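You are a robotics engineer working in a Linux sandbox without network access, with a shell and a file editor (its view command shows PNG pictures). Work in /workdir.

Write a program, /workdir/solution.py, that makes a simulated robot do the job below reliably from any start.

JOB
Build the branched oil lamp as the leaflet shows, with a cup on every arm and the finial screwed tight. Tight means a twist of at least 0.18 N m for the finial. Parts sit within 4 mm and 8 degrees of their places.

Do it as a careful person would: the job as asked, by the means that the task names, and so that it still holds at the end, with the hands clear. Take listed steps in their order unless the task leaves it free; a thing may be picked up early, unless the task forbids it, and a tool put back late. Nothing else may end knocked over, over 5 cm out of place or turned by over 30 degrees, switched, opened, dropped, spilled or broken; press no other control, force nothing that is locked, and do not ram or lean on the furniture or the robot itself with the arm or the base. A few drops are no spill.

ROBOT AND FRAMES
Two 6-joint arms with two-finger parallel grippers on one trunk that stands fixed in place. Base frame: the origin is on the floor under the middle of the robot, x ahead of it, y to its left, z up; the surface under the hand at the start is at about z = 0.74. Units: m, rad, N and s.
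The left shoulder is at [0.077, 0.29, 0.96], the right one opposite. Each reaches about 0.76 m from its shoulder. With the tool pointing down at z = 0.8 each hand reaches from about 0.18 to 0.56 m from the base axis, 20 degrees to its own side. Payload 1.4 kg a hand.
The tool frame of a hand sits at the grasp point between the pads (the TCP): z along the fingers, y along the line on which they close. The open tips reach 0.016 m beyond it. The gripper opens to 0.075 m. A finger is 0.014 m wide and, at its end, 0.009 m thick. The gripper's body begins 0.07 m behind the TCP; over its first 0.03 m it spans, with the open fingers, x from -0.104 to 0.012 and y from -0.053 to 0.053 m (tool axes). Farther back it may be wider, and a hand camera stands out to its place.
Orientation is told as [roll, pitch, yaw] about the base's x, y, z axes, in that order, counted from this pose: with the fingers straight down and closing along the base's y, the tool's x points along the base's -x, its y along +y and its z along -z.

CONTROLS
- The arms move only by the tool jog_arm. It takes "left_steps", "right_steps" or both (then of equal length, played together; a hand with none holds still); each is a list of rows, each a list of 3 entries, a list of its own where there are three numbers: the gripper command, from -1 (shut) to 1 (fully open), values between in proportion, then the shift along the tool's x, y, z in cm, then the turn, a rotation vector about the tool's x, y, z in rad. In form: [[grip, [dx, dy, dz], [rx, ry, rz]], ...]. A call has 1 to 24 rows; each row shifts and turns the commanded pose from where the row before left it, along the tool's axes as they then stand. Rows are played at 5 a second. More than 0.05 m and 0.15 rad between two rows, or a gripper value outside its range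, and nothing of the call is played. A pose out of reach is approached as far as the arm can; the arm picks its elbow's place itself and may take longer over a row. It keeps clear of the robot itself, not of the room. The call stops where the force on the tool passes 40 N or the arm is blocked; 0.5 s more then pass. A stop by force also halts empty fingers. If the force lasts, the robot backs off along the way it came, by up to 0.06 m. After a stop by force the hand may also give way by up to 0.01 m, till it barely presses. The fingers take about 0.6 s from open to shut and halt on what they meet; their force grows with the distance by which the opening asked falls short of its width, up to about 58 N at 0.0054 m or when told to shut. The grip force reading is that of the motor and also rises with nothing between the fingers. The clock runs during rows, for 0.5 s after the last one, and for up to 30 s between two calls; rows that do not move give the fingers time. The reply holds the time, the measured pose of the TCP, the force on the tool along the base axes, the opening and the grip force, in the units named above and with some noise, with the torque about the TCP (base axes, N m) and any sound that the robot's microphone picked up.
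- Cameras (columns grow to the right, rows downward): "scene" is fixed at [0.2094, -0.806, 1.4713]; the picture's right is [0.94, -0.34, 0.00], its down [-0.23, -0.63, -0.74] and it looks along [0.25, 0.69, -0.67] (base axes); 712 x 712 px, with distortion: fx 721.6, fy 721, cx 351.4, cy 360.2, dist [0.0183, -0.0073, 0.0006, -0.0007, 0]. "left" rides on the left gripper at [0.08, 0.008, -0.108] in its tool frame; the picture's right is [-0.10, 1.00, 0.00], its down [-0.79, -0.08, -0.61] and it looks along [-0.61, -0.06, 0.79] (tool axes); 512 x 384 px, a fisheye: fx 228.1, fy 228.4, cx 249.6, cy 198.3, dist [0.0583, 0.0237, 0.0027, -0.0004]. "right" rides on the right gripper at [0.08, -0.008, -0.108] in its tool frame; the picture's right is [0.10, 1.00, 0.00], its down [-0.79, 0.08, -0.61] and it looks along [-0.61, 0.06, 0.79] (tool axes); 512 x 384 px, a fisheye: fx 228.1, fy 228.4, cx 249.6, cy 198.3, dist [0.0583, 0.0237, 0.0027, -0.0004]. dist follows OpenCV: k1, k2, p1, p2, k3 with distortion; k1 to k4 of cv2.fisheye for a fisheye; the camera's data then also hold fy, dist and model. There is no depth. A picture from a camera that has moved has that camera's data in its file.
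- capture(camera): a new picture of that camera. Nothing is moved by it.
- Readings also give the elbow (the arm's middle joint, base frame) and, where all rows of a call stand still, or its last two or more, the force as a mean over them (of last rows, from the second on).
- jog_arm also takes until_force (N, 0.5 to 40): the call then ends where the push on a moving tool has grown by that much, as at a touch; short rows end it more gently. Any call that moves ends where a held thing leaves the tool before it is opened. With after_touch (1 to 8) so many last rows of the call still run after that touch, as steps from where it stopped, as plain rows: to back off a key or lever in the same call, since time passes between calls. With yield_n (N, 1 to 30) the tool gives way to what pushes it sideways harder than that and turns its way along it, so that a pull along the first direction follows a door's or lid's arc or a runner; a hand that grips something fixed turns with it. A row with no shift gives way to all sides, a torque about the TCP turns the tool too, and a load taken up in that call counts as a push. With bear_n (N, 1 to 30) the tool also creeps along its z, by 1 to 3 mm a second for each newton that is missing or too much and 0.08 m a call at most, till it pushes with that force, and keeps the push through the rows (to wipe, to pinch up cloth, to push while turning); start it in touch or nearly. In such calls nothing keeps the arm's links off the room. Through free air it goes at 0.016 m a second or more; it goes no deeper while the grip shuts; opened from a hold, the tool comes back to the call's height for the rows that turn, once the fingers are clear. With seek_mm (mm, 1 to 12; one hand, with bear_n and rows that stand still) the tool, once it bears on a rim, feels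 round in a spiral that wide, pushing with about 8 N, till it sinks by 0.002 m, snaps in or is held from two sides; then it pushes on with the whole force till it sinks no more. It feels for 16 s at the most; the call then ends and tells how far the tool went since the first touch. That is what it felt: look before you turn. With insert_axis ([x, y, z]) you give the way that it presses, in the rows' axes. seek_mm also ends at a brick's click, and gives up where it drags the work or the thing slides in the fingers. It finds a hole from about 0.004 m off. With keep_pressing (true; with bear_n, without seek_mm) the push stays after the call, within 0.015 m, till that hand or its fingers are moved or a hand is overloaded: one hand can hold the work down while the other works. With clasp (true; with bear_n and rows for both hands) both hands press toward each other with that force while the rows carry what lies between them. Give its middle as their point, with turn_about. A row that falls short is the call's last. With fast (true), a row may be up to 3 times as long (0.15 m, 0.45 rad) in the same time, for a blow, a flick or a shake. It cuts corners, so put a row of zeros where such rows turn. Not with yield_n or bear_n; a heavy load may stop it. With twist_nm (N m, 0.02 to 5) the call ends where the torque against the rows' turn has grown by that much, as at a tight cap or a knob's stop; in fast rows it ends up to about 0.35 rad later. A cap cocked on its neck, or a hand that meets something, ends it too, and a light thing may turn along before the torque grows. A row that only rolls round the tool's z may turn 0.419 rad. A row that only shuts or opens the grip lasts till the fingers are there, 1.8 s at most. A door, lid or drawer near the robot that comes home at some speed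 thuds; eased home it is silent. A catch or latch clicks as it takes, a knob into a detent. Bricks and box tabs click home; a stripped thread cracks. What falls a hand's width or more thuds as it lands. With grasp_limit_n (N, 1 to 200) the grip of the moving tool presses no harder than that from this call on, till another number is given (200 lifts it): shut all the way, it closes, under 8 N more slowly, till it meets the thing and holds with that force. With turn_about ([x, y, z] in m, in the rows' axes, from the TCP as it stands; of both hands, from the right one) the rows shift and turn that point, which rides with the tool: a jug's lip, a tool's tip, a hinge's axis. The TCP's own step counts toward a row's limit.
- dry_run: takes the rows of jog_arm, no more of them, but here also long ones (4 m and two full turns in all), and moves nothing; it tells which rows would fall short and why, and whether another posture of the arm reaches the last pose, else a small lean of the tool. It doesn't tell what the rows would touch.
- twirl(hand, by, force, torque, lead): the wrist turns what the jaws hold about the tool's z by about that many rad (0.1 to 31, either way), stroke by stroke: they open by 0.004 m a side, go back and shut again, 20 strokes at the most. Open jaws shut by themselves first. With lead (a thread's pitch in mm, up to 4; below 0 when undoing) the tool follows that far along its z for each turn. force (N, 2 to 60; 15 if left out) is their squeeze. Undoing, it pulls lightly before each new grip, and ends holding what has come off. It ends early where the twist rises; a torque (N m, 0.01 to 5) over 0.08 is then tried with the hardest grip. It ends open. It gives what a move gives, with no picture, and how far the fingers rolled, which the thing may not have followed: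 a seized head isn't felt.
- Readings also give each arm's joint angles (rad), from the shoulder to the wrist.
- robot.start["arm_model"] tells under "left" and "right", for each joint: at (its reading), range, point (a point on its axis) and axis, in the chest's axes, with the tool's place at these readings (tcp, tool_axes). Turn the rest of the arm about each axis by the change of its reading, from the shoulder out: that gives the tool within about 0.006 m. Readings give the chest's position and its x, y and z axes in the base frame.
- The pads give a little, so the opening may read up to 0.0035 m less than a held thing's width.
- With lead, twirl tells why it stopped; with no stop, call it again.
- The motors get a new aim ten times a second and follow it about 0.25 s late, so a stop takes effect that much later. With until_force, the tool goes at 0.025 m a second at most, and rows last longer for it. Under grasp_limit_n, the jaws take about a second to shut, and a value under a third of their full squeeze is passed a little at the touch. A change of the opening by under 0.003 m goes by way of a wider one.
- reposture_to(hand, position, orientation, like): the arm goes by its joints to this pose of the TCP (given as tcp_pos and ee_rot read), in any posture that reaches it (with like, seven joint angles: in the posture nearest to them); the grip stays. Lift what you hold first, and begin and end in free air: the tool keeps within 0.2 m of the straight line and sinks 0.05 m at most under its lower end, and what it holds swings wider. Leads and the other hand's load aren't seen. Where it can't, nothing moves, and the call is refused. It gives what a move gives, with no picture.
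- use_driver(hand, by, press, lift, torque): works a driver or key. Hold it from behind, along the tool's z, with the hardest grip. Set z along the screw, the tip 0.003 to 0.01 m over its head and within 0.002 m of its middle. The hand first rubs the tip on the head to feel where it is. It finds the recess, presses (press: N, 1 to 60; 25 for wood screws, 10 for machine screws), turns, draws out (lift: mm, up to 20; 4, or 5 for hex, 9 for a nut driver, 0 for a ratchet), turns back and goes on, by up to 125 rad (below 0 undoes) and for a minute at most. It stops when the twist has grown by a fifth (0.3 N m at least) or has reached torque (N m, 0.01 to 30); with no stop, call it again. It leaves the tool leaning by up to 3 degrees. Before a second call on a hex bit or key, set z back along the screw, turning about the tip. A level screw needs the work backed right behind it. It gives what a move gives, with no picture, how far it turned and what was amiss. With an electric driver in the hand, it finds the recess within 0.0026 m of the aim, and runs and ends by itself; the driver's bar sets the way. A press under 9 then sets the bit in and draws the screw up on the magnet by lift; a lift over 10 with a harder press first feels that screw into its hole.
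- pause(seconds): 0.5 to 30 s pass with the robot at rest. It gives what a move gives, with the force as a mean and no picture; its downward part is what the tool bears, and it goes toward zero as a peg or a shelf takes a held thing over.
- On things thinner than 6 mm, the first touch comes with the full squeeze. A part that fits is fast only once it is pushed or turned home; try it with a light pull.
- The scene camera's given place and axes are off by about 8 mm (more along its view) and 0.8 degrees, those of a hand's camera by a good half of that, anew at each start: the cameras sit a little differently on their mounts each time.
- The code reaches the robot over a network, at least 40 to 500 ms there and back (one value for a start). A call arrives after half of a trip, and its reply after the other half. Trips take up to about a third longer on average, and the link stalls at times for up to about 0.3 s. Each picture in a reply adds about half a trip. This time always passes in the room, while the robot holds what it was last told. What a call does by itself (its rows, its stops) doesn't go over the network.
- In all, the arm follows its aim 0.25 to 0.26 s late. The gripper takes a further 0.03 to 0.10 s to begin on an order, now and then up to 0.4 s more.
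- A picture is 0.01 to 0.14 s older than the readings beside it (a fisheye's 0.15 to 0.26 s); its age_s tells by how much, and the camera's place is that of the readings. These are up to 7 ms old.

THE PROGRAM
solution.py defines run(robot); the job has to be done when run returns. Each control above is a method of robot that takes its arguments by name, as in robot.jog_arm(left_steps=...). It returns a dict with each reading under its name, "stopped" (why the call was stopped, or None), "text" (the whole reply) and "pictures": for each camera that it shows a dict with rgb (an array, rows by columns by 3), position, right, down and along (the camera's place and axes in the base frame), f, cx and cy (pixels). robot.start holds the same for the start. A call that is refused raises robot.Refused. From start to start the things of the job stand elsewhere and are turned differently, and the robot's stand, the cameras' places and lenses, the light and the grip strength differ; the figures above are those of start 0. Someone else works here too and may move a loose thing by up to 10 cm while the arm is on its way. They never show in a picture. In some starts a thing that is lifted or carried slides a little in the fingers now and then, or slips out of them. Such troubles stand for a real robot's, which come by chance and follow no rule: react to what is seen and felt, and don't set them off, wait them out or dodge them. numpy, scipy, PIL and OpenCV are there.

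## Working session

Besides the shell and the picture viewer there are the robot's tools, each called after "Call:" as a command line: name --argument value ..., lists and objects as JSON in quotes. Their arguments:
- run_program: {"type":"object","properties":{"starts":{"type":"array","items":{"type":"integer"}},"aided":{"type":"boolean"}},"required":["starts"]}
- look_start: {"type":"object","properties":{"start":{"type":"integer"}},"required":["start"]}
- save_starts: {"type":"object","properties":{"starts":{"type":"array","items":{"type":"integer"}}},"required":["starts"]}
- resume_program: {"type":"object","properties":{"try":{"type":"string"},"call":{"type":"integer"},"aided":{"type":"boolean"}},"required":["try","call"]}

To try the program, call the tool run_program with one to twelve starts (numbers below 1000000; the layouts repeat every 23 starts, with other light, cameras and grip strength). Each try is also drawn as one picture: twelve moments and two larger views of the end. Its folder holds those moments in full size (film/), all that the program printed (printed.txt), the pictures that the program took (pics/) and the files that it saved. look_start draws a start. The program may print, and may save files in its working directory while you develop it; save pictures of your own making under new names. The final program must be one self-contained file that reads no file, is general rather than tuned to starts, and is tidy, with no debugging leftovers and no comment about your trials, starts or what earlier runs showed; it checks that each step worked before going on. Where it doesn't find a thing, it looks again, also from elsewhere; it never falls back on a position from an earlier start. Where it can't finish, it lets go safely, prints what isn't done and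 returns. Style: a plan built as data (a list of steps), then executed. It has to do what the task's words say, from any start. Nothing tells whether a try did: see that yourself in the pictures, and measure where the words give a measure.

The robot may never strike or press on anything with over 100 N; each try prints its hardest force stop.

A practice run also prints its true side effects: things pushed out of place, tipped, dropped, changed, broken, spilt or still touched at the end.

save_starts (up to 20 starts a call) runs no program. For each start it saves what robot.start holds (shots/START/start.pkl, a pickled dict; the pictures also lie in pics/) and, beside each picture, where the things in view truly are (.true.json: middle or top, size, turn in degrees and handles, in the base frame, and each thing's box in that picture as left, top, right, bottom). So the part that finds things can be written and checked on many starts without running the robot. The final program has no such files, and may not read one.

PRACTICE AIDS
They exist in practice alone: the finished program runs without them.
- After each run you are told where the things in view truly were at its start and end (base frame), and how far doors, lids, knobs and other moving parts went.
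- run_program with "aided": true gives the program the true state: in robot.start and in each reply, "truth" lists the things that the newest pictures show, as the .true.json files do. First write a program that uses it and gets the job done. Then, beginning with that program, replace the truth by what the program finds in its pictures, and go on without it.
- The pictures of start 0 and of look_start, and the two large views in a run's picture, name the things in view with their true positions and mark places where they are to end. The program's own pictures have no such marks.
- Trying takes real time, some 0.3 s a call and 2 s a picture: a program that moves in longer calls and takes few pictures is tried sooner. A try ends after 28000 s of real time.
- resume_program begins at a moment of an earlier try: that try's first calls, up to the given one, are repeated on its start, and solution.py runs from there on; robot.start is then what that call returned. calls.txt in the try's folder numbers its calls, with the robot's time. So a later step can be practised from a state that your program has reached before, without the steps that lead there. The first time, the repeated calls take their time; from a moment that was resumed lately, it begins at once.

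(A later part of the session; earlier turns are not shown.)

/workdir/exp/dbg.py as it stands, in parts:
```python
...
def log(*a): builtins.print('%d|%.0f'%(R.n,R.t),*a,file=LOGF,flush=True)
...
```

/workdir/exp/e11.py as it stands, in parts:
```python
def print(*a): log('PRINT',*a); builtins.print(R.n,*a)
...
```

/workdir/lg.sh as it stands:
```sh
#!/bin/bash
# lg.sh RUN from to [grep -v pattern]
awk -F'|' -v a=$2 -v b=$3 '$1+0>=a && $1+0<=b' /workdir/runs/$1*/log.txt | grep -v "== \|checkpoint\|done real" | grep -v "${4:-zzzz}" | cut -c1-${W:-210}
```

View /workdir/v/a.png

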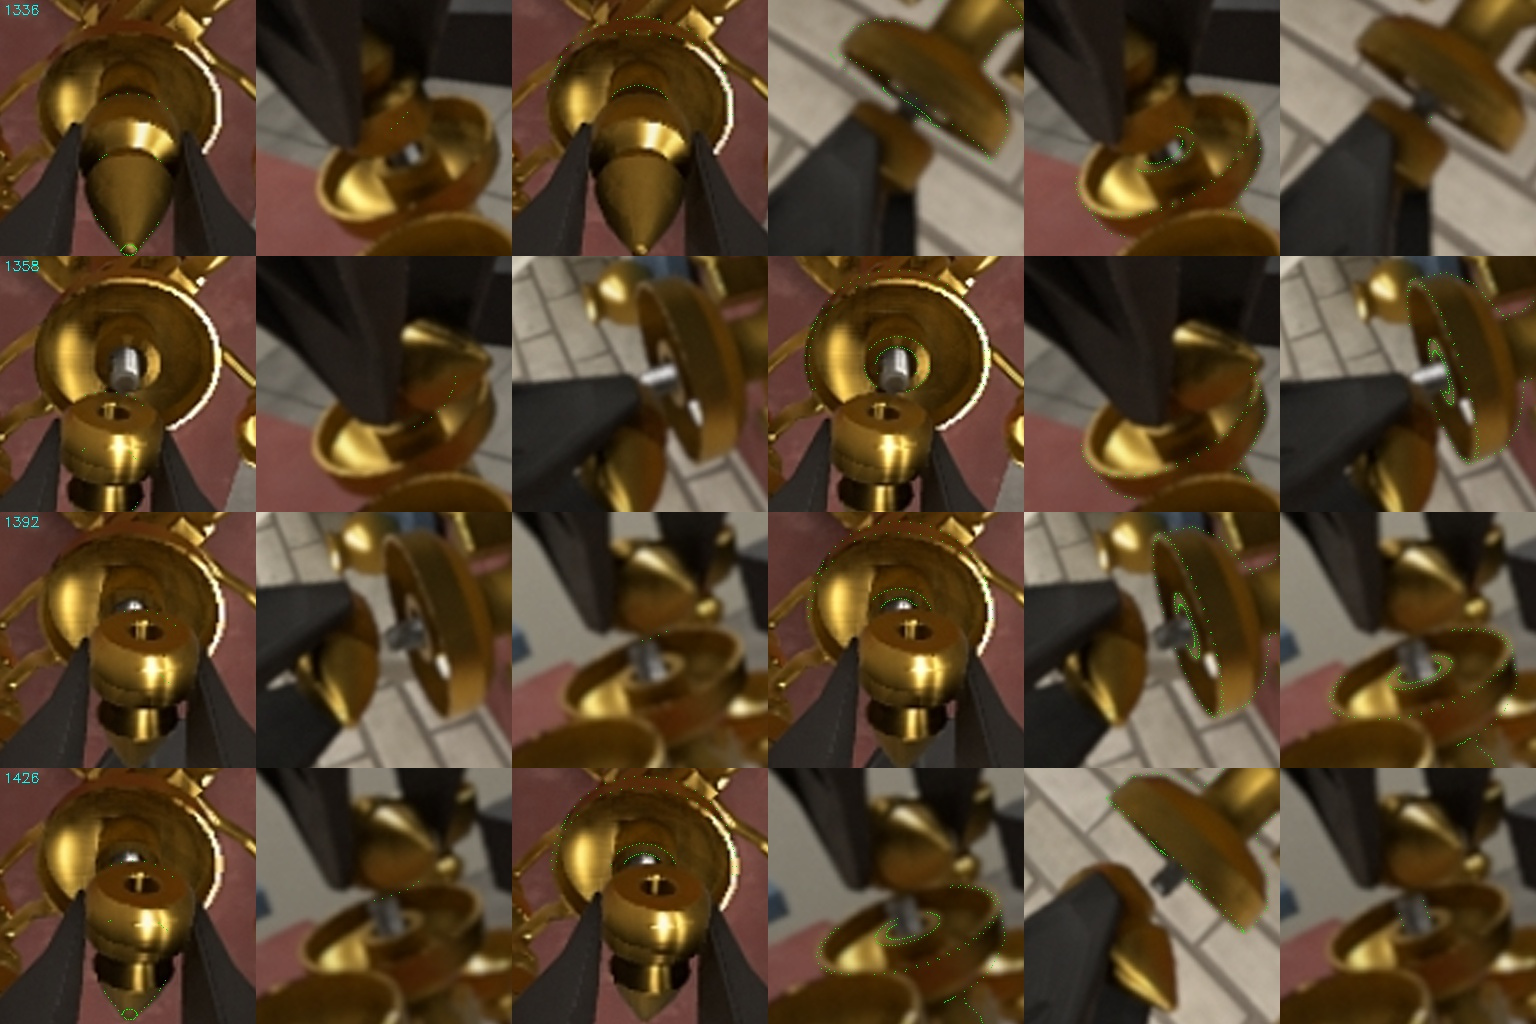

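View /workdir/v/m.png

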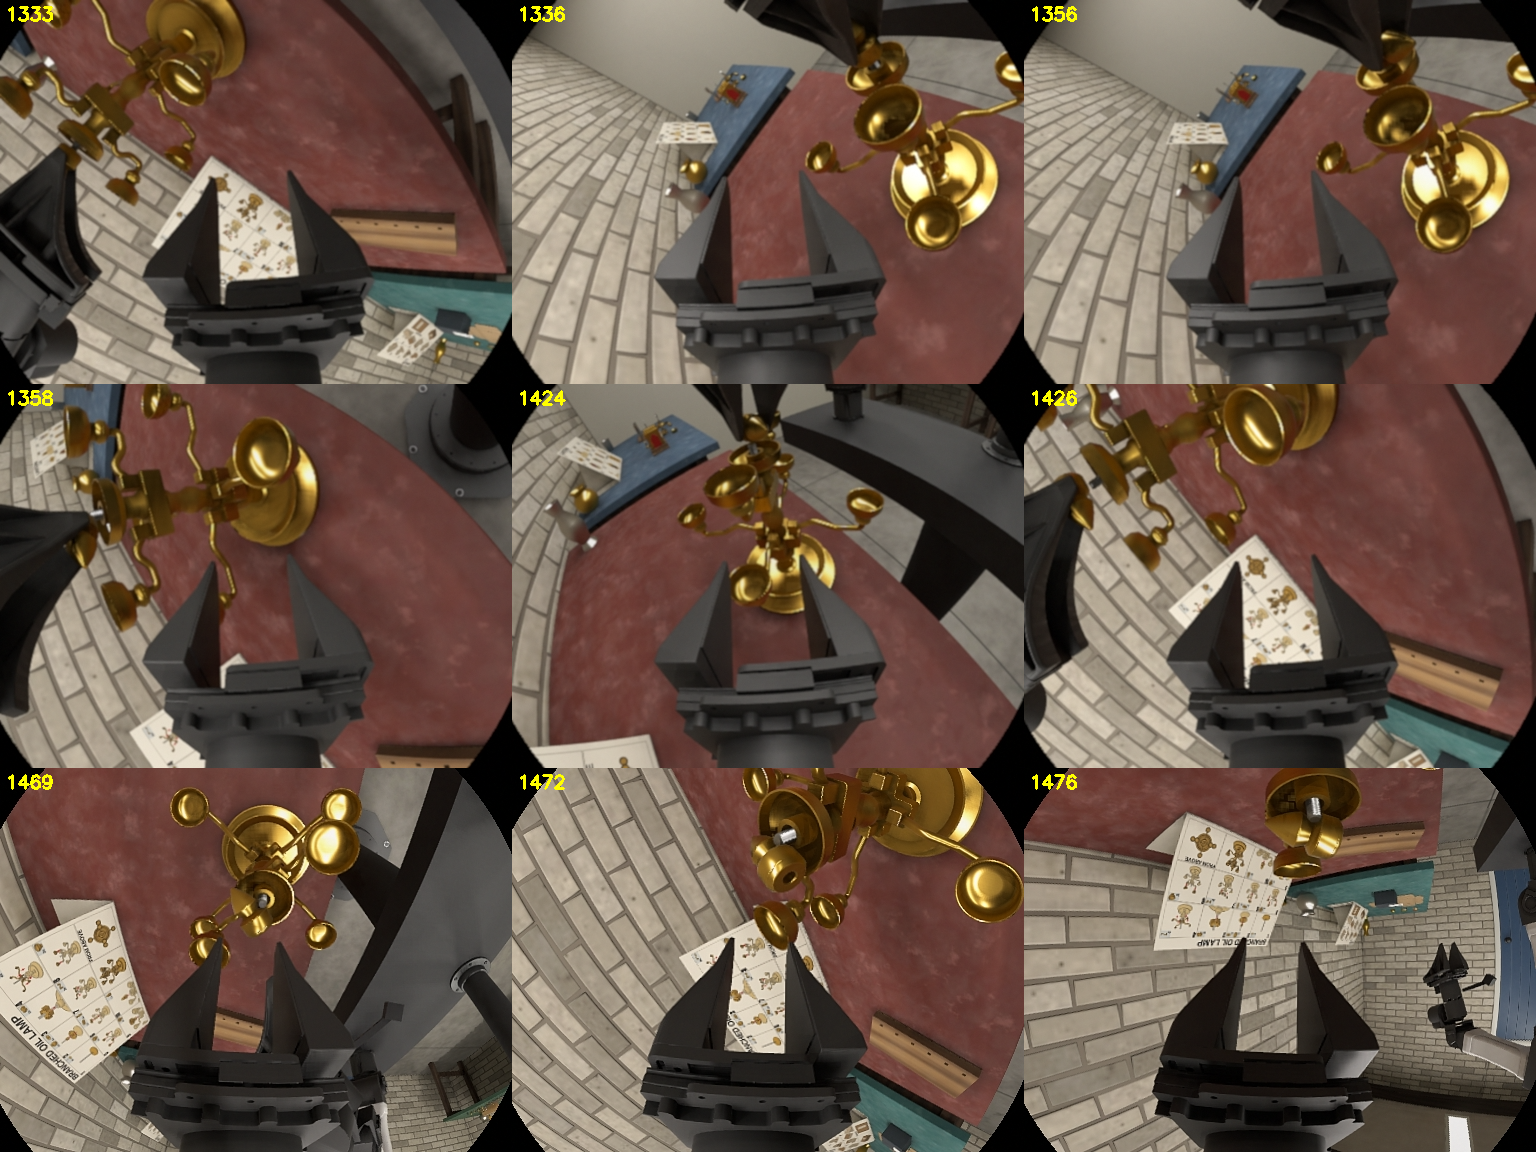

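```bash
cd /workdir && W=200 ./lg.sh 028_start84 1560 1860 "plan_\|found \[\]" | head -60; for s in 69 70 71 81 86; do echo "== $s"; n=$(grep "> seat right finial" runs/028_start$s/log.txt | head -1 | cut -d'|' -f1); W=215 ./lg.sh 028_start$s $n $((n+45)) "plan_\|regrip\|settle" | grep -v "glide.*w 4" | head -32; done
```

```text
1569|4006 PRINT mount finial 1 of 1: no finial can be taken
1662|4246 PRINT mount finial 1 of 1: no finial can be taken
1752|4456 PRINT mount finial 1 of 1: no finial can be taken
1785|4537  search 5 found [('finial', [378.0, -98.0, 957.0], 0.5)] missing {}
1785|4537 PRINT mount finial 1 of 1: no finial can be taken
1785|4537  > pick left finial[378. -98. 957.] grasp pinch [0. 1. 7.] z [0.03 0.23 0.97] d 8.8
1789|4566   fit finial [ 0.8 -0.8  0.   0.   0.1 -0.9] l=0.74 s=0.87/29 loc [0]
1792|4580    settle [-1.8 -1.4 -5. ] [ 2.1 -0.1  2.3] [ 0.6  0.1 -0.3]
1793|4580   fit finial [ 0.3 -0.3  0.   0.  -0.   0.7] l=0.68 s=0.79/32 loc [0]
1797|4597    settle [ 1.7  0.7 -0.2] [-0.9 -1.1 -0.5] [ 0.8 -0.   1.2] [-0.4 -0.4 -1.1]
1798|4599   width 26.4 of 26.8
1799|4601    glide [1.2 0.3 2.7] F [ 0. -0. -3.] w 26.3
1800|4601   fit finial [-0.5  0.8 -0.3  0.4  0.4  0.2] l=0.67 s=0.62/52 loc [0]
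1800|4601  > hand_over left grasp pinch [0. 0. 7.] z [-0.22  0.05 -0.97] d 11.1
1803|4612   fit finial [ 0.1 -0.2  0.1  0.4 -0.  -0.9] l=0.60 s=0.57/27 loc [1]
1807|4622   fit finial [ 0.4  0.2  0.1 -0.3  0.1  1.4] l=0.18 s=0.01/44,0.75/18 loc [1, 1]
1809|4632    settle [-0.9 -1.5 -1.2] [-0.8  0.  -0.2]
1810|4632   fit finial [ 0.1  0.1  0.   0.1  0.  -0.2] l=0.66 s=0.73/32,0.49/25 loc [1, 1]
1811|4637    settle [-0.2 -0.5  0.6]
1812|4639   width 26.4 of 26.8
1814|4642    glide [ 0.1 -1.5 -1.6] F [ 2. -0. -2.] w 33.7
1816|4642   fit finial [-0.1 -0.4  0.3 -1.  -0.2 -0.1] l=0.79 s=0.75/48,0.00/0 loc [1, 1]
1818|4652  > seat right finial pivot -0.00 drop 0.000 tilt 9
1821|4663   fit finial [ 0.1 -0.6  0.5  0.3 -0.3 -0. ] l=0.70 s=0.78/54 loc [1]
1824|4669   fit finial [ 0.9 -0.9  1.6  0.4 -0.2 -0. ] l=0.61 s=0.83/55,0.00/0 | bowl [ 0.3  0.4  1.8 -0.1  0.1 -0.7] l=0.28 s=0.54/119,0.27/180 | rod [ 0.2  0.3 -0.1 -0.   0.  -0. ] l=-0.03 s=0.00/0,
1824|4669   fit finial [ 0.2 -0.6  0.9  0.3 -0.1 -0. ] l=0.61 s=0.83/55,0.00/0 | bowl [ 0.2  0.   0.1 -0.   0.  -1.2] l=0.29 s=0.55/119,0.28/180 | rod [ 0.1  0.  -0.1 -0.   0.  -0. ] l=-0.03 s=0.00/0,
1824|4669   fit bowl [ 0.3  0.  -0.  -0.1 -0.  -0.7] l=0.27 s=0.55/126,0.31/176 loc [0, 1]
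1824|4669   fit finial [ 0.1 -0.3  0.3  0.3 -0.1 -0. ] l=0.62 s=0.84/55,0.00/0 | bowl [ 0.1 -0.1 -0.  -0.   0.   0.3] l=0.29 s=0.58/123,0.30/179 | rod [ 0.  -0.1 -0.1 -0.  -0.   0. ] l=-0.03 s=0.00/0,
1824|4669   off [ 7.87 -1.84 13.76  0.   -0.75 -0.15]
1828|4688    settle [-1.1 -2.6  1.2] [-1.  -2.1  1.4] [-0.8 -2.4  1.3] [-1.  -2.1  1.1]
1833|4698   fit finial [-0.7  2.7 -6.1  0.5 -0.5  0.1] l=0.52 s=0.78/54,0.00/0,0.72/27 | bowl [-1.   1.2 -1.4 -0.  -0.1 -0.9] l=0.29 s=0.36/109,0.30/164,0.51/174 | rod [-0.9  1.1 -0.1 -0.  -0.  -0. ] 
1833|4698   fit finial [-0.  -0.2 -0.1  0.3 -0.3  0. ] l=0.53 s=0.77/54,0.67/3,0.72/25 | bowl [-0.1 -0.4  0.  -0.   0.1  1.3] l=0.30 s=0.31/95,0.32/148,0.59/148 | rod [-0.1 -0.4  0.   0.   0.   0. ] l
1833|4698   fit bowl [-0.1 -0.  -0.  -0.1 -0.   0. ] l=0.28 s=0.34/94,0.31/157,0.55/155 loc [0, 0, 1]
1833|4698   fit finial [ 0.1 -0.3  0.2  0.4 -0.2 -0. ] l=0.53 s=0.77/54,0.67/3,0.73/26 | bowl [-0.1 -0.  -0.1 -0.   0.  -1. ] l=0.28 s=0.32/95,0.33/159,0.54/156 | rod [-0.1 -0.1 -0.   0.   0.  -0. ] l
1833|4698   off [-0.04 -0.35 -2.11  0.97  0.83  0.01]
1837|4716    settle [-0.1 -0.4 -4.7] [ 0.  -0.2 -4.5] [-0.  -0.2 -4.3] [-0.2  0.1 -4. ]
1838|4718    glide [  0.3  -0.6 -10. ] F [-4. -2. -8.] w 25.9
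1839|4719    glide [ 0.   0.2 -9.7] F [-3. -1. -8.] w 25.9
1840|4721    glide [ 0.8 -1.5 -9.5] F [ 6.  6. -3.] w 25.9
1841|4722    glide [ 0.1 -0.  -9.8] F [-1. -0. -6.] w 25.9
1842|4724    glide [ 0.5 -0.5 -9.8] F [-2. -2. -7.] w 25.9
1843|4726    glide [ 0.2  0.2 -9.7] F [-2. -1. -8.] w 25.9
1844|4727    glide [ 0.1  0.5 -9.6] F [ 1. -0. -5.] w 25.9
1845|4728    glide [ 0.3  0.  -9.7] F [-2. -2. -7.] w 25.9
1846|4730    glide [ 0.3  0.1 -9.6] F [ 1.  0. -5.] w 25.9
1847|4732    glide [ 0.4 -0.9 -9.8] F [-1. -2. -7.] w 25.9
1848|4733    glide [ 0.1 -0.4 -9.8] F [-2. -2. -8.] w 25.9
1849|4735    glide [ 0.2 -0.4 -9.9] F [-1. -1. -6.] w 25.9
1849|4735 PRINT mount finial 1 of 1: the right hand was held up
1850|4740  > put_down right
1851|4744    STOP jog_arm stopped in row 14 (right hand): the held thing left the tool; the comm
1851|4744    SOUND ['heard: thud, thud, thud']
1851|4744 PRINT leaving: the finial slipped out of the fingers
1851|4744 PRINT undone ['mount finial 1 of 1'] 3
1851|4744 end real 3912 wait 3514 cpu 310
== 69
981|2176   fit finial [-0.6 -0.3  0.6  0.2 -0.8 -0. ] l=0.91 s=0.96/52 loc [1]
981|2176  > seat right finial pivot -0.00 drop 0.000 tilt 8
984|2184   fit finial [ 0.  -0.4  0.3  0.  -0.2 -0. ] l=0.76 s=0.91/52 loc [1]
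988|2191   fit finial [ 1.  -0.   1.1  0.2 -0.1 -0. ] l=0.60 s=0.89/53,0.00/0 | bowl [ 1.   1.   1.5 -0.1  0.  -2.3] l=0.33 s=0.64/121,0.44/179 | rod [ 0.8  0.6  0.  -0.   0.  -0.1] l=-0.20 s=0.00/0,1.00/22 loc [0, 
988|2191   off [ 2.71 -3.02 10.86  0.4  -0.47 -0.53]
997|2215   fit finial [-1.2 -0.4 -4.6 -3.2 -0.1  0.1] l=0.65 s=0.90/54,0.00/0,0.80/30 | bowl [-1.4 -0.7 -0.9  0.   0.1  3.1] l=0.28 s=0.53/103,0.43/182,0.67/89 | rod [-1.1 -0.9 -0.   0.   0.   0.1] l=-0.18 s=0.00/0,
997|2215   off [ 1.77 -1.72 -1.73 -2.37 -2.78 -0.15]
1002|2232    glide [-0.2 -0.1 -0.4] F [-5. -3. -4.] w 26.0
1003|2234   tap [ 5.97 -0.54] [ 5.73 -0.43  0.03]
1004|2235    glide [-0.6 -0.3 -1.7] F [-2. -1. -2.] w 26.0
1005|2237   tap [-5.97  0.54] [-5.78  0.53 -0.04]
1006|2238    glide [-0.1 -0.8 -0.6] F [-2. -1. -2.] w 26.0
1007|2240   tap [ 5.97 -0.54] [ 5.51 -0.44 -0.11]
1008|2240    glide [ 0.1  0.5 -1.1] F [-4. -0. -3.] w 26.0
1009|2242   tap [-5.97  0.55] [-6.69  0.32 -0.19]
1010|2244   tap [0. 0.] [-0.06 -0.04  0.1 ]
1011|2246   tap [-0.72  0.66] [-1.28  0.94 -0.15]
1012|2248   tap [ 0.12 -1.38] [-0.07 -1.96 -2.18]
1013|2252    glide [ 0.  -0.3 -0.2] F [ 0. -0.  2.] w 25.9
1014|2258   stroke 0.0 2.30 None off [-2.36  2.96 -0.27] F [-8.5 -4.2 -2. ] T [ 0.2  -0.16  0.16] 0.11 w 25.9
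1015|2262    glide [-0.2  1.   0.6] F [2. 1. 1.] w 25.9
1016|2264    glide [-0.2 -0.2 -7.6] F [-4. -1. -4.] w 25.9
1016|2264   pulled [-0.24 -0.15  0.44]
1017|2267    glide [ 0.4 -0.  -0.2] F [ 1.  0. -0.] w 25.6
1022|2285   stroke 2.3 2.30 None off [-0.31  0.98  0.16] F [-1.6  0.6  0.4] T [-0.11 -0.11  0.12] 0.12 w 25.9
1023|2289    glide [0.  0.4 0.1] F [-1.  0.  0.] w 25.9
== 70
1043|2330   fit finial [-0.7  0.1  0.7 -0.4 -0.8  0. ] l=0.91 s=0.96/52 loc [1]
1043|2330  > seat right finial pivot -0.00 drop 0.000 tilt 6
1046|2338   fit finial [-0.1 -0.4  0.5  0.3 -0.1 -0. ] l=0.64 s=0.72/50 loc [1]
1049|2343   fit finial [ 1.4 -1.   0.5  0.1 -0.1 -0.1] l=0.52 s=0.69/50,0.00/0 | bowl [ 0.3  0.   0.1  0.   0.  -2.3] l=0.50 s=0.59/112,0.63/249 | rod [ 0.5  0.3  0.  -0.   0.  -0.1] l=-0.16 s=0.00/0,0.84/11 loc [0,
1049|2343   off [-2.25  2.87 10.49  0.23 -0.05  0.  ]
1056|2359   fit finial [ 0.2  1.  -4.5 -4.4  0.8  0. ] l=0.55 s=0.69/50,0.00/0,0.50/36 | bowl [-0.9 -0.5 -0.2  0.1 -0.1 -1.7] l=0.38 s=0.48/103,0.57/223,0.52/144 | rod [-0.7 -0.4 -0.   0.  -0.  -0.1] l=-0.01 s=0.00/
1056|2359   off [-0.73  0.14 -0.93  3.07  3.47  0.23]
1058|2364    glide [0.1 0.7 0.5] F [-4. -3. -2.] w 25.7
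1059|2366   tap [ 5.88 -1.2 ] [ 5.5  -0.98 -1.1 ]
1060|2367    glide [-0.5  0.1  0.2] F [-2. -1. -3.] w 25.7
1061|2369   tap [-5.88  1.2 ] [-6.79  1.12 -1.03]
1062|2370    glide [0.4 0.1 0.3] F [-1. -1. -1.] w 25.7
1063|2372   tap [ 5.88 -1.21] [ 5.49 -0.8  -0.07]
1064|2373    glide [-0.4  0.2  1.2] F [-2. -1. -2.] w 25.7
1065|2375   tap [-5.87  1.22] [-6.72  1.1  -0.  ]
1066|2377   tap [0. 0.] [ 0.28 -0.84 -2.13]
1067|2380    glide [ 0.  -0.2 -0.3] F [-1.  0.  3.] w 25.4
1068|2386   stroke 0.0 2.29 None off [-1.22  0.87 -0.27] F [-2.1 -0.7  3.2] T [ 0.17 -0.2   0.05] 0.00 w 25.4
1069|2390    glide [-0.2  0.3  0.5] F [2. 2. 3.] w 25.4
1070|2392    glide [-0.3  0.1 -7.6] F [-4. -1. -5.] w 25.4
1070|2392   pulled [-0.28  0.07  0.41]
1071|2395    glide [-0.2  0.5 -0.3] F [-2. -0. -1.] w 25.3
1076|2413   stroke 2.3 2.30 None off [-0.08 -0.12  0.55] F [-0.6  0.9  0.3] T [-0.02 -0.2   0.03] 0.00 w 25.6
1077|2416    glide [-0.1  0.1 -0.3] F [-1.  0.  0.] w 25.6
1082|2435   stroke 4.6 2.29 None off [ 0.29 -0.02 -0.91] F [-0.5 -0.2 -1. ] T [ 0.1  -0.13  0.05] 0.02 w 25.5
1083|2438    glide [-0.1  0.2 -0.2] F [-2. -1. -0.] w 25.5
1088|2456   stroke 6.9 2.29 None off [-0.32  0.18 -0.87] F [-2.  -0.4  0.2] T [ 0.03 -0.13  0.03] 0.01 w 25.7
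== 71
1602|3729   fit finial [-0.6  0.3  0.7 -0.2 -1.   0. ] l=0.87 s=0.87/59 loc [1]
1602|3729  > seat right finial pivot -0.00 drop 0.000 tilt 6
1606|3742   fit finial [ 0.  -0.3  0.2  0.2 -0.1  0. ] l=0.75 s=0.91/56 loc [1]
1609|3747   fit finial [ 1.6 -0.3  0.8  0.1 -0.2 -0.1] l=0.61 s=0.90/56,0.00/0 | bowl [ 0.1 -0.3  2.2  0.  -0.  -0.8] l=0.23 s=0.41/113,0.31/190 | rod [ 0.1 -0.3  0.1  0.   0.  -0. ] l=0.04 s=0.00/0,0.72/22 loc [0, 
1609|3747   fit finial [ 0.5 -0.6  0.6  0.2 -0.1 -0. ] l=0.60 s=0.89/59,0.00/0 | bowl [-0.5  0.1  0.1 -0.  -0.  -1.7] l=0.24 s=0.44/112,0.33/192 | rod [-0.5 -0.   0.1 -0.  -0.  -0.1] l=0.07 s=0.00/0,0.87/20 loc [0, 
1609|3747   fit bowl [ 0.1  0.1  0.1 -0.  -0.  -0. ] l=0.24 s=0.54/112,0.32/192 loc [0, 1]
1609|3747   fit finial [ 0.1 -0.3  0.3  0.  -0.  -0. ] l=0.61 s=0.91/58,0.00/0 | bowl [ 0.1 -0.2 -0.1 -0.   0.  -1.1] l=0.25 s=0.45/110,0.34/191 | rod [ 0.  -0.3  0.   0.  -0.  -0. ] l=0.05 s=0.00/0,0.82/20 loc [0, 
1609|3747   off [-4.39 -0.04 12.63  0.17  1.46 -0.05]
1616|3765   fit finial [-2.3  1.7 -5.2  0.6 -0.2  0.1] l=0.53 s=0.82/61,0.00/0,0.37/34 | bowl [-2.1  1.4 -2.6 -0.  -0.  -1.3] l=0.21 s=0.38/102,0.31/182,0.45/223 | rod [-1.9  1.2 -0.1 -0.  -0.  -0. ] l=0.02 s=0.00/0
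1616|3765   fit finial [-0.  -0.1 -0.1  0.4 -0.1 -0. ] l=0.56 s=0.82/61,0.00/0,0.40/35 | bowl [ 0.1  0.  -0.1  0.1  0.1 -0. ] l=0.20 s=0.38/87,0.33/183,0.43/214 | rod [ 0. -0. -0.  0.  0.  0.] l=0.02 s=0.00/0,0.42/2
1616|3765   fit bowl [-0.2  0.2  0.1  0.1  0.  -0.4] l=0.18 s=0.36/88,0.33/183,0.41/210 loc [0, 0, 1]
1616|3765   fit finial [ 0.1  0.1 -0.1  0.1 -0.  -0. ] l=0.57 s=0.82/61,0.00/0,0.41/35 | bowl [ 0.  -0.1 -0.   0.1  0.1 -0.8] l=0.19 s=0.38/89,0.33/182,0.42/213 | rod [-0.  -0.1 -0.   0.   0.  -0. ] l=0.02 s=0.00/0,
1616|3765   off [ 0.22  0.02 -2.44 -0.77 -0.73  0.21]
1621|3785    glide [-0.1 -0.5 -0.3] F [-2.  0. -2.] w 26.7
1622|3787   tap [ 5.99 -0.4 ] [ 7.18  0.33 -0.32]
1623|3788    glide [-1.5 -1.2 -0.3] F [-2. -2. -4.] w 26.7
1624|3790   tap [-5.99  0.41] [-4.94 -1.04 -0.46]
1625|3791    glide [-1.2 -2.4 -1.6] F [-2. -1. -2.] w 26.7
1626|3793   tap [ 5.98 -0.43] [ 5.85 -0.68  0.09]
1627|3794    glide [ 0.3  0.7 -0.5] F [-3. -2. -2.] w 26.7
1628|3796   tap [-5.99  0.4 ] [-5.59  1.15  0.21]
1629|3798   tap [0. 0.] [ 1.05  0.46 -0.43]
1630|3800   tap [-0.72  0.66] [ 0.34  2.09 -0.31]
1631|3802   tap [ 0.12 -1.38] [ 0.54 -1.64 -2.27]
1632|3806    glide [-0.4  0.3 -0.4] F [-3. -2.  0.] w 26.7
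1633|3814   stroke 0.0 2.30 None off [-0.62 -0.74 -0.33] F [1.4 0.1 3.4] T [ 0.18 -0.14  0.03] 0.01 w 26.5
1634|3818    glide [-0.1  0.5  0.1] F [-2. -1. -2.] w 26.5
1635|3819    glide [-0.3 -0.5 -7.5] F [-4. -1. -6.] w 26.5
1635|3819   pulled [-0.33 -0.55  0.49]
1636|3823    glide [ 0.3  0.8 -0.1] F [1. 1. 0.] w 26.5
1642|3845   stroke 2.3 2.30 None off [-0.54  0.16 -1.12] F [3.9 0.5 0.2] T [0.05 0.08 0.04] 0.04 w 25.8
1643|3849    glide [ 0.2 -0.1 -0.2] F [ 0.  1. -0.] w 25.8
== 81
1347|3198   fit finial [-0.2 -0.1  0.3  0.2 -0.3  0. ] l=0.86 s=0.85/55 loc [1]
1347|3198  > seat right finial pivot -0.00 drop 0.000 tilt 5
1351|3211   fit finial [ 0.  -0.   0.  -0.3 -0.1 -0. ] l=0.61 s=0.64/55 loc [1]
1354|3216   fit finial [ 1.6  0.1  0.4  0.2 -0.1 -0.1] l=0.53 s=0.68/55,0.00/0 | bowl [ 1.2 -0.2 -0.3  0.  -0.   3.7] l=0.50 s=0.56/100,0.63/80 | rod [ 1.  -0.3 -0.   0.   0.   0.1] l=0.05 s=0.00/0,1.00/6 loc [0, 1]
1354|3216   off [-1.92  1.39  6.97  0.21  1.05 -0.11]
1362|3238   fit finial [-1.1 -1.3 -3.1  0.4 -0.3  0.1] l=0.54 s=0.77/22,0.00/0,0.66/34 | bowl [-1.  -0.   1.9 -0.  -0.1 -2. ] l=0.34 s=0.38/86,0.60/109,0.39/148 | rod [-1.  -0.1  0.1 -0.  -0.  -0.1] l=0.16 s=0.00/0,
1362|3238   off [-1.73  0.6  -1.65  0.02  0.06  0.03]
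1365|3247    glide [ 0.  -0.1  0.6] F [-1. -2. -2.] w 26.4
1366|3249   tap [ 5.95 -0.74] [ 5.32 -0.68 -0.26]
1367|3250    glide [ 0.4  0.3 -0.1] F [-1. -1. -2.] w 26.4
1368|3252   tap [-5.96  0.73] [-6.7   0.23 -0.39]
1369|3253    glide [ 0.1 -1.2  0.5] F [5. 3. 0.] w 26.4
1370|3255   tap [ 5.95 -0.75] [ 5.7  -0.5   0.01]
1371|3256    glide [-1.2  0.1  1.5] F [-2. -1. -3.] w 26.4
1372|3258   tap [-5.96  0.73] [-6.93  1.13 -0.22]
1373|3260   tap [0. 0.] [-0.6   0.98 -0.18]
1374|3262   tap [-0.72  0.66] [-1.41  0.46 -0.28]
1375|3265   tap [ 0.12 -1.38] [-0.15 -2.05 -2.38]
1376|3269    glide [-0.7  0.4 -0.1] F [0. 1. 1.] w 26.1
1377|3276   stroke 0.0 2.30 None off [-0.5   0.69 -0.01] F [4.5 4.2 5.2] T [-0.1   0.09  0.04] 0.04 w 26.1
1378|3280    glide [-0.3  0.5  0.3] F [3. 1. 0.] w 26.1
1379|3281    glide [-0.6 -0.7 -7.8] F [ -8.  -4. -10.] w 26.1
1379|3281   pulled [-0.62 -0.68  0.18]
1380|3285    glide [ 0.6  0.9 -0.2] F [ 1.  2. -0.] w 26.1
1385|3302   stroke 2.3 2.29 None off [ 0.21 -0.1   1.05] F [3.1 2.2 1.4] T [-0.01  0.05  0.01] 0.01 w 26.4
1386|3306    glide [-0.   0.3 -0.1] F [-1.  0.  1.] w 26.4
1392|3327   stroke 4.6 2.30 None off [-0.23 -0.04  0.5 ] F [3.  1.3 1.6] T [0.   0.09 0.04] 0.04 w 26.4
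== 86
1297|3335   fit finial [ 0.2  0.1 -0.1 -0.4  0.   0. ] l=0.82 s=0.83/53 loc [1]
1297|3335  > seat right finial pivot -0.00 drop 0.000 tilt 18
1302|3350   fit finial [ 0.1 -0.3  0.2  1.2  0.   0. ] l=0.74 s=0.83/51 loc [1]
1305|3356   fit finial [ 0.2 -0.1 -0.6 -0.3 -0.2 -0. ] l=0.56 s=0.83/49,0.46/6 | bowl [-0.6  0.8 -0.4 -0.1  0.  -0.6] l=0.48 s=0.60/161,0.73/180 | rod [-0.8  0.7 -0.  -0.  -0.  -0. ] l=-0.07 s=0.67/6,0.67/7 loc [0, 
1305|3356   off [ 0.07  1.92  8.11 -0.75  0.23 -0.22]
1311|3370   fit finial [ 1.5 -0.9  0.8  1.  -0.  -0.1] l=0.55 s=0.86/50,0.36/7,1.00/3 | bowl [ 0.7 -0.3  0.9  0.1  0.2  1.4] l=0.39 s=0.48/161,0.64/150,0.47/176 | rod [ 0.5 -0.3 -0.   0.   0.   0. ] l=-0.18 s=0.56/4
1311|3370   off [-0.65 -0.53  4.1  -0.87 -0.41 -0.14]
1313|3376    glide [ 0.3  0.4 -0.9] F [-0. -2. -3.] w 25.7
1314|3378   tap [5.97 0.63] [6.51 1.69 0.36]
1315|3380    glide [-0.9  0.4 -0.5] F [-2. -2. -2.] w 25.7
1316|3382   tap [-5.97 -0.62] [-5.54  1.03  0.31]
1317|3383    glide [-0.3 -0.   1. ] F [-1. -0. -2.] w 25.7
1318|3385   tap [5.97 0.62] [ 5.68  0.65 -0.2 ]
1319|3386    glide [-0.5 -0.1 -0.3] F [-2. -2. -3.] w 25.7
1320|3388   tap [-5.97 -0.62] [-5.73 -0.52  0.08]
1321|3391   tap [0. 0.] [-0.15  0.69 -0.16]
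1322|3393   tap [-0.72  0.66] [-1.5   1.   -0.17]
1323|3395   tap [ 0.12 -1.38] [ 0.86 -0.84 -1.96]
1324|3399    glide [-0.2  0.4 -0.1] F [-1. -0.  3.] w 25.7
1325|3406   stroke 0.0 2.30 None off [-0.99 -0.68 -0.16] F [-7.8 -6.8 -1.1] T [ 0.24 -0.27  0.09] -0.02 w 25.8
1326|3410    glide [-0.3  0.   0.1] F [ 0. -0. -0.] w 25.7
1327|3412    glide [ 0.   0.  -7.9] F [-2. -3. -5.] w 25.7
1327|3412   pulled [0.03 0.03 0.14]
1328|3416    glide [ 0.4 -0.5 -0.2] F [ 0.  1. -0.] w 25.7
1333|3435   stroke 2.3 2.30 None off [-0.55  0.08  0.51] F [-1.3 -2.3  0. ] T [0.01 0.11 0.01] 0.01 w 25.7
1334|3439    glide [ 0.1 -0.2 -0.1] F [ 2. -1.  1.] w 25.7
1340|3463   stroke 4.6 2.30 None off [0.53 0.3  0.49] F [2.8 0.9 2.5] T [ 0.24 -0.07  0.04] -0.02 w 25.9
1341|3467    glide [ 0.  -0.8 -0.2] F [1. 1. 0.] w 25.9
```

```bash
cd /workdir && W=120 ./lg.sh 028_start88 654 756 "plan_\|fit " | awk 'NR%3==1' | head -32; for s in 69 70 71 81 86; do echo "== $s"; cat runs/028_start$s/printed.txt | cut -c1-110; done; grep -h "> seat .* long arm\|> seat .* short arm" runs/028_start*/log.txt | awk '{print $4,$5,$NF}' | sort | uniq -c | sort -k2,3 -k4n | awk '{printf "%s %s %s x%s; ",$2,$3,$4,$1}'
```

```text
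654|1509    settle [ 3.2 -3.5 -0.5] [ 2.9 -3.3 -0.4] [ 3.  -3.1 -0.4] [ 1.6 -3.5  0.3]
657|1514   tap [ 0.09 -0.99] [ 4.49 -1.37  1.87]
660|1520   tap [ 1.32 -0.84] [ 4.79 -1.09  2.01]
663|1525   tap [1.86 0.68] [ 4.69 -0.38  1.96]
666|1531   tap [0.69 2.22] [ 4.4  -0.74  1.98]
669|1536   tap [-1.51  2.14] [5.33 0.   1.86]
672|1541   tap [-2.88  0.12] [ 4.04 -0.89  1.87]
681|1564    settle [ 0.5 -4.4  0.8] [ 0.5 -3.8  0.5] [ 1.  -3.3  0.2] [ 1.  -2.1  0.2]
684|1570   tap [ 0.09 -0.99] [7.2  0.82 1.71]
687|1575   tap [ 1.32 -0.84] [9.05 5.14 2.27]
690|1580   tap [1.86 0.68] [9.75 5.05 2.46]
693|1586   tap [0.69 2.22] [8.57 5.39 2.66]
696|1591   tap [-1.51  2.14] [6.32 6.99 3.33]
699|1597   tap [-2.88  0.12] [5.61 7.56 3.18]
706|1612    settle [0.9 2.5 0.1] [ 0.3 -0.5 -0.6]
709|1618   tap [ 0.09 -0.99] [5.44 0.75 0.52]
712|1623   tap [ 1.32 -0.84] [6.86 1.75 0.57]
715|1628   tap [1.86 0.68] [7.07 2.06 0.55]
718|1634   tap [0.69 2.22] [5.95 5.27 1.67]
721|1639   tap [-1.51  2.14] [4.33 5.67 1.67]
724|1644   tap [-2.88  0.12] [3.68 7.24 2.1 ]
733|1668    settle [ 0.6  2.8 -0.8] [ 0.4  2.2 -0.7] [-1.   0.8 -0.6] [-1.3  0.6 -0.6]
736|1674   tap [ 0.09 -0.99] [ 4.62 -1.65 -0.23]
739|1679   tap [ 1.32 -0.84] [ 4.34 -1.53  0.25]
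742|1685   tap [1.86 0.68] [5.03 0.25 0.02]
745|1690   tap [0.69 2.22] [4.04 3.47 1.53]
748|1695   tap [-1.51  2.14] [2.79 5.47 1.6 ]
751|1701   tap [-2.88  0.12] [2.48 5.15 1.66]
754|1704    glide [-6.7 -4.9 -8.4] F [ 5. -5. -6.] w 11.1
756|1707 PRINT mount long arm 4 of 4: the long arm does not go on the cross hub
== 69
783 mount short arm 2 of 2: the short arm slipped out of the fingers
1146 undone [] 0
== 70
483 mount long arm 4 of 4: the right hand finds no way
1208 undone [] 0
== 71
83 mount dish 1 of 1: the dish is not where it was
290 mount long arm 2 of 4: the long arm slipped out of the fingers
797 mount straight hub 1 of 1: the straight hub does not go on the rod
905 mount straight hub 1 of 1: the straight hub does not go on the rod
1036 mount straight hub 1 of 1: the straight hub does not go on the rod
1149 mount straight hub 1 of 1: the straight hub does not go on the rod
1297 mount short arm 1 of 2: the fingers did not close on the short arm as they should
1765 undone [] 0
== 81
351 mount long arm 3 of 4: the right hand finds no way
545 mount cup 2 of 6: the cup is not where it was
878 mount straight hub 1 of 1: the straight hub does not go on the rod
987 mount straight hub 1 of 1: the straight hub does not go on the rod
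1513 undone [] 0
== 86
279 mount long arm 1 of 4: the long arm does not sit in the fingers as it should
457 mount long arm 3 of 4: the long arm does not sit in the fingers as it should
548 mount long arm 4 of 4: the long arm slipped out of the fingers
571 mount long arm 4 of 4: the left hand was held up
579 mount long arm 4 of 4: the long arm slipped out of the fingers
960 mount short arm 1 of 2: the fingers did not close on the short arm as they should
964 mount short arm 1 of 2: the short arm is not where it was
1463 undone [] 0
left long 9 x1; left long 49 x1; left long 54 x1; right long 0 x1; right long 1 x4; right long 2 x4; right long 3 x4; right long 4 x5; right long 5 x2; right long 7 x1; right long 8 x1; right long 15 x1; right long 46 x1; right long 48 x1; right long 51 x2; right long 54 x1; right long 55 x1; right long 57 x1; right short 6 x1; right short 7 x1; right short 9 x3; right short 10 x1; right short 42 x1; right short 43 x3; right short 50 x1; right short 53 x1; 
```

```bash
cd /workdir && cat > w1.py <<'E'
import re,glob,sys
for f in sorted(glob.glob(f'runs/{sys.argv[1]}_start*/log.txt')):
    out=[];cur=None;last=''
    for l in open(f):
        if '> pick' in l or '> hand_over' in l: last=l[l.find('pinch')+6:].strip()
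        if '> seat' in l:
            cur=[l.split('|')[0],' '.join(l.split()[3:-6]),l.split()[-1],0,0,last]; out.append(cur)
        elif cur and ' tap ' in l: cur[3]+=1
        elif cur and '  off ' in l and 'stroke' not in l and 'regrip' not in l and 'tighten' not in l: cur[4]+=1
    print(f.split('/')[1],' '.join(f'{c[1].split()[0][:2]}{c[1].split()[-1][:1]}:{c[3]}' for c in out))
    for c in out:
        if 'arm' in c[1] and (c[3]>4 or len(sys.argv)>2): print('    ',c)
E
python3 w1.py 028
```

```text
028_start69 rid:1 rib:1 rih:1 ria:1 ria:2 ria:1 ria:1 ric:1 lec:1 lec:1 ric:1 rib:1 rih:1 ria:1 ria:1 lec:1 lec:1 rib:1 rif:7
028_start70 rid:1 rib:1 rih:3 ria:1 ria:1 ria:1 ria:1 lec:1 lec:1 ric:1 ric:1 rib:1 rih:7 ria:1 ria:1 ric:2 lec:1 rib:1 rif:5
028_start71 rid:1 leb:1 rih:1 ria:1 ria:1 ria:3 ria:2 ric:1 ric:1 ric:1 lec:1 rib:1 rih:72 rih:72 rih:72 rih:72 rih:1 ria:1 ria:2 ric:1 lec:1 rib:1 rif:7
028_start72 rid:1 rib:1 rih:2 ria:1 lea:2 ria:5
     ['394', 'right long arm', '3', 5, 3, '[ 0.  0. 12.] z [-0.05  0.   -1.  ] d 10.3']
028_start81 rid:1 rib:1 rih:1 lea:1 lea:1 ria:2 ria:3 lec:1 ric:20 ric:1 ric:1 rib:1 rih:72 rih:72 rih:1 ria:1 ria:1 ric:1 lec:1 rib:1 rif:7
028_start84 rid:1 rib:1 rih:1 ria:4 ria:1 ria:1 ria:1 ric:1 lec:1 lec:2 ric:1 rib:1 rih:72 rih:72 rih:1 ria:1 ria:1 lec:1 lec:1 rib:1 rif:70 rif:0
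028_start86 rid:1 rib:1 rih:1 ria:0 ria:3 ria:1 ria:0 ria:6 ria:38 lec:1 ric:1 lec:1 ric:1 rib:1 rih:8 ria:2 ria:5 lec:1 lec:1 rib:1 rif:7
     ['496', 'right long arm', '1', 6, 2, '[ 0.  0. 12.] z [-0.01  0.   -1.  ] d 9.6']
     ['641', 'right long arm', '46', 38, 4, '[ 0.  0. 10.] z [-0.73  0.   -0.68] d 10.9']
     ['1151', 'right short arm', '43', 5, 2, '[ 0.  0. 12.] z [-0.67  0.   -0.74] d 10.4']
028_start88 rid:1 rib:1 rih:1 ria:2 ria:2 ria:1 ria:72
     ['636', 'right long arm', '48', 72, 5, '[ 0.  0. 12.] z [-0.75  0.   -0.66] d 10.0']
```

```bash
cd /workdir && python3 w1.py 028 all | grep "long arm', '[45][0-9]'\|start"; W=230 ./lg.sh 028_start86 625 730 "plan_\|glide" | awk '!/ tap /||NR%4==0' | head -50
```

```text
028_start69 rid:1 rib:1 rih:1 ria:1 ria:2 ria:1 ria:1 ric:1 lec:1 lec:1 ric:1 rib:1 rih:1 ria:1 ria:1 lec:1 lec:1 rib:1 rif:7
     ['471', 'right long arm', '54', 1, 2, '[ 0.  0. 12.] z [-0.8  0.  -0.6] d 7.3']
028_start70 rid:1 rib:1 rih:3 ria:1 ria:1 ria:1 ria:1 lec:1 lec:1 ric:1 ric:1 rib:1 rih:7 ria:1 ria:1 ric:2 lec:1 rib:1 rif:5
     ['501', 'right long arm', '51', 1, 2, '[ 0.  0. 12.] z [-0.78  0.   -0.63] d 11.3']
028_start71 rid:1 leb:1 rih:1 ria:1 ria:1 ria:3 ria:2 ric:1 ric:1 ric:1 lec:1 rib:1 rih:72 rih:72 rih:72 rih:72 rih:1 ria:1 ria:2 ric:1 lec:1 rib:1 rif:7
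     ['464', 'right long arm', '55', 2, 2, '[ 0.  0. 12.] z [-0.82  0.   -0.57] d 10.2']
028_start72 rid:1 rib:1 rih:2 ria:1 lea:2 ria:5
     ['314', 'left long arm', '54', 2, 2, '[ 0.  0. 12.] z [-0.76  0.   -0.65] d 11.2']
028_start81 rid:1 rib:1 rih:1 lea:1 lea:1 ria:2 ria:3 lec:1 ric:20 ric:1 ric:1 rib:1 rih:72 rih:72 rih:1 ria:1 ria:1 ric:1 lec:1 rib:1 rif:7
     ['297', 'left long arm', '49', 1, 2, '[ 0.  0. 12.] z [-0.75  0.   -0.66] d 10.9']
     ['478', 'right long arm', '57', 3, 2, '[ 0.  0. 12.] z [-0.82  0.   -0.57] d 6.8']
028_start84 rid:1 rib:1 rih:1 ria:4 ria:1 ria:1 ria:1 ric:1 lec:1 lec:2 ric:1 rib:1 rih:72 rih:72 rih:1 ria:1 ria:1 lec:1 lec:1 rib:1 rif:70 rif:0
     ['559', 'right long arm', '51', 1, 2, '[ 0.  0. 12.] z [-0.78  0.   -0.62] d 8.2']
028_start86 rid:1 rib:1 rih:1 ria:0 ria:3 ria:1 ria:0 ria:6 ria:38 lec:1 ric:1 lec:1 ric:1 rib:1 rih:8 ria:2 ria:5 lec:1 lec:1 rib:1 rif:7
     ['641', 'right long arm', '46', 38, 4, '[ 0.  0. 10.] z [-0.73  0.   -0.68] d 10.9']
028_start88 rid:1 rib:1 rih:1 ria:2 ria:2 ria:1 ria:72
     ['636', 'right long arm', '48', 72, 5, '[ 0.  0. 12.] z [-0.75  0.   -0.66] d 10.0']
628|1591   fit long arm [ 0.1  0.  -0.1  0.   0.  -0.1] l=0.71 s=0.69/106,0.61/47 loc [1, 1]
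630|1600    settle [ 0.9 -0.4 -3.3] [ 0.6 -0.1 -1.8]
631|1600   fit long arm [ 0.   0.1 -0.  -0.1  0.1 -0.2] l=0.64 s=0.43/75,0.69/50 loc [1, 1]
634|1612    settle [0.6 0.9 1.4] [ 0.9 -0.3 -1.2] [0.3 0.  0.5]
635|1614   width 11.1 of 11.2
639|1618   fit long arm [ 0.2 -0.  -0.5  0.1  0.1 -0.3] l=0.63 s=0.43/64,0.67/55 loc [1, 1]
641|1630  > seat right long arm pivot -0.00 drop 0.000 tilt 46
644|1640   fit long arm [-0.  -0.   0.1 -0.3  0.1  0.1] l=0.23 s=0.45/41 loc [1]
647|1647   fit long arm [ 1.6 -0.1 -5.   3.1 -3.5 -0.1] l=0.38 s=0.23/60,0.53/18 | cross hub [ 1.2  0.4 -0.3 -0.1 -0.   1.1] l=0.41 s=0.64/159,0.83/115 loc [0, 1]
647|1647   fit long arm [-0.  -0.1 -0.2 -0.1  0.1 -0.1] l=0.35 s=0.42/69,0.70/17 loc [0, 1]
647|1647   fit long arm [ 0.  -0.  -0.  -0.1  0.   0. ] l=0.54 s=0.42/69,0.76/17 | cross hub [ 0.1 -0.1 -0.1 -0.1  0.  -0. ] l=0.45 s=0.74/113,0.83/116 loc [0, 1]
647|1647   off [ 3.95  1.23 22.27 -0.72  1.47 -0.27]
651|1664    settle [ 1.8 -0.3 -1.5] [ 1.9 -0.6 -1.4] [ 0.5 -1.2 -1. ] [ 0.1 -1.3 -1. ]
655|1670   fit long arm [-1.   1.2 -0.3  0.3 -0.3 -0. ] l=0.19 s=0.22/66,0.85/16,0.21/5 | cross hub [-0.7  0.4 -0.2  0.   0.1  0. ] l=0.40 s=0.57/90,0.79/103,0.51/95 loc [0, 0, 1]
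655|1670   fit long arm [ 0.   0.1 -0.1  0.   0.1 -0. ] l=0.12 s=0.23/66,0.86/16,0.18/5 loc [0, 0, 1]
655|1670   fit long arm [-0.1 -0.1  0.2  0.  -0.1 -0. ] l=0.19 s=0.21/67,0.86/16,0.27/4 | cross hub [-0.  -0.  -0.1  0.  -0.   0. ] l=0.41 s=0.72/64,0.80/106,0.48/91 loc [0, 0, 1]
655|1670   fit long arm [-0.  -0.   0.1 -0.  -0.  -0. ] l=0.21 s=0.21/67,0.89/16,0.20/3 | cross hub [ 0. -0. -0.  0. -0.  0.] l=0.41 s=0.72/65,0.81/107,0.49/91 loc [0, 0, 1]
655|1670   off [ 0.45  0.28  2.76  0.05  0.25 -0.16]
657|1680    settle [ 1.4 -0.2 -0.5] [ 0.2 -0.1 -0.5]
658|1682   tap [0. 0.] [1.35 1.24 1.88]
662|1690   tap [-1.38 -0.24] [2.22 1.54 1.67]
666|1698   tap [1.86 0.68] [2.99 2.52 1.64]
669|1710   wiggled 8.584456372554891
671|1710   fit long arm [-0.4  0.6  1.1  0.6 -0.5 -0.2] l=0.06 s=0.10/57,0.00/0 | cross hub [ 0.7 -0.1 -0.2  0.   0.1 -0.9] l=0.38 s=0.77/47,0.52/80 loc [0, 0]
671|1710   plugged [-0.96 -1.86  7.55 -0.14  1.55  0.75]
676|1718   fit long arm [ 0.2 -1.5  0.7 -1.5  1.1  0.1] l=0.15 s=0.18/69,0.28/5,0.69/22 | cross hub [ 0.3 -0.1  0.6  0.  -0.1  0.1] l=0.27 s=0.66/75,0.49/89,0.49/106 loc [0, 0, 1]
676|1718   fit long arm [-0.   0.2  0.1 -0.2 -0.2  0.1] l=0.13 s=0.27/69,0.33/6,0.70/22 loc [0, 0, 1]
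676|1718   fit long arm [-0.2  0.9 -0.4 -1.7  2.8  0.2] l=0.24 s=0.32/64,0.00/5,0.75/25 | cross hub [-0. -0.  0.  0. -0. -0.] l=0.29 s=0.68/84,0.55/95,0.50/102 loc [0, 0, 1]
676|1718   fit long arm [-0.   0.2  0.5 -0.5  0.7  0.2] l=0.24 s=0.29/65,0.11/2,0.74/24 | cross hub [ 0.   0.  -0.1  0.  -0.1 -0.1] l=0.27 s=0.69/104,0.55/95,0.43/92 loc [0, 0, 1]
676|1718   off [ 0.57 -2.26  1.75 -1.18 -5.71  0.89]
679|1732    settle [-2.  -0.9 -0.4] [-0.1  0.9  1.4] [-0.4 -0.2 -0.1]
681|1736   tap [-0.52  0.47] [ 0.71  0.4  -0.54]
685|1744   tap [ 1.32 -0.84] [ 2.74  0.36 -0.69]
689|1752   tap [-1.94  0.8 ] [-0.58  2.23 -0.83]
693|1760   tap [ 2.47 -0.54] [ 2.49 -0.95 -0.56]
697|1767   tap [-2.88  0.12] [-0.47  1.24 -1.04]
702|1774   fit long arm [ 0.8  0.8  2.5 -0.7  0.  -0.1] l=0.33 s=0.45/70,0.40/16,0.40/32 | cross hub [-0.5  0.  -0.5  0.1 -0.   0.3] l=0.34 s=0.62/113,0.43/113,0.69/114 loc [0, 0, 1]
702|1774   fit long arm [ 0.2  0.   0.1 -0.  -0.3  0.1] l=0.38 s=0.48/66,0.62/18,0.45/29 loc [0, 0, 1]
702|1774   fit long arm [ 0.2  0.5  1.6 -1.4  1.2 -0. ] l=0.36 s=0.46/76,0.58/16,0.36/29 | cross hub [-0.1 -0.1 -0.   0.  -0.   0.1] l=0.31 s=0.63/117,0.37/113,0.69/118 loc [0, 0, 1]
702|1774   off [-0.31 -0.74  8.41  1.54 -1.76 -0.13]
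706|1791    settle [-2.4 -1.   0.5] [-0.5 -0.4  1.3] [0.8 0.2 0.7] [ 0.4 -0.2  0.2]
709|1797   tap [ 0.09 -0.99] [4.56 1.09 1.98]
713|1805   tap [-0.45  1.66] [5.2  6.54 1.93]
719|1815   fit long arm [ 0.  -0.2  0.4 -0.3  0.1  0. ] l=0.28 s=0.48/63,1.00/3 | cross hub [ 0.3  0.4 -0.2  0.  -0.  -0.1] l=0.33 s=0.62/63,0.63/84 loc [0, 0]
719|1815   plugged [-0.99 -2.39  2.26 -0.48  0.56  0.6 ]
719|1815   end [-0.99 -2.39  2.26 -0.48  0.56  0.6 ]
724|1820   fit long arm [-0.   0.  -0.1  0.  -0.1  0. ] l=0.44 s=0.30/113,0.77/105 loc [0, 0]
724|1820   sits [ 0.03 -0.02  0.15 -0.02  0.21 -0.69]
724|1820  > pick left cup[370. 123. 754.] grasp pinch [ 0.  0. 24.] z [ 0.    0.13 -0.99] d 0.6
728|1831   fit cup [-0.  0.  0.  0. -0.  0.] l=0.79 s=0.78/79 loc [1]
```

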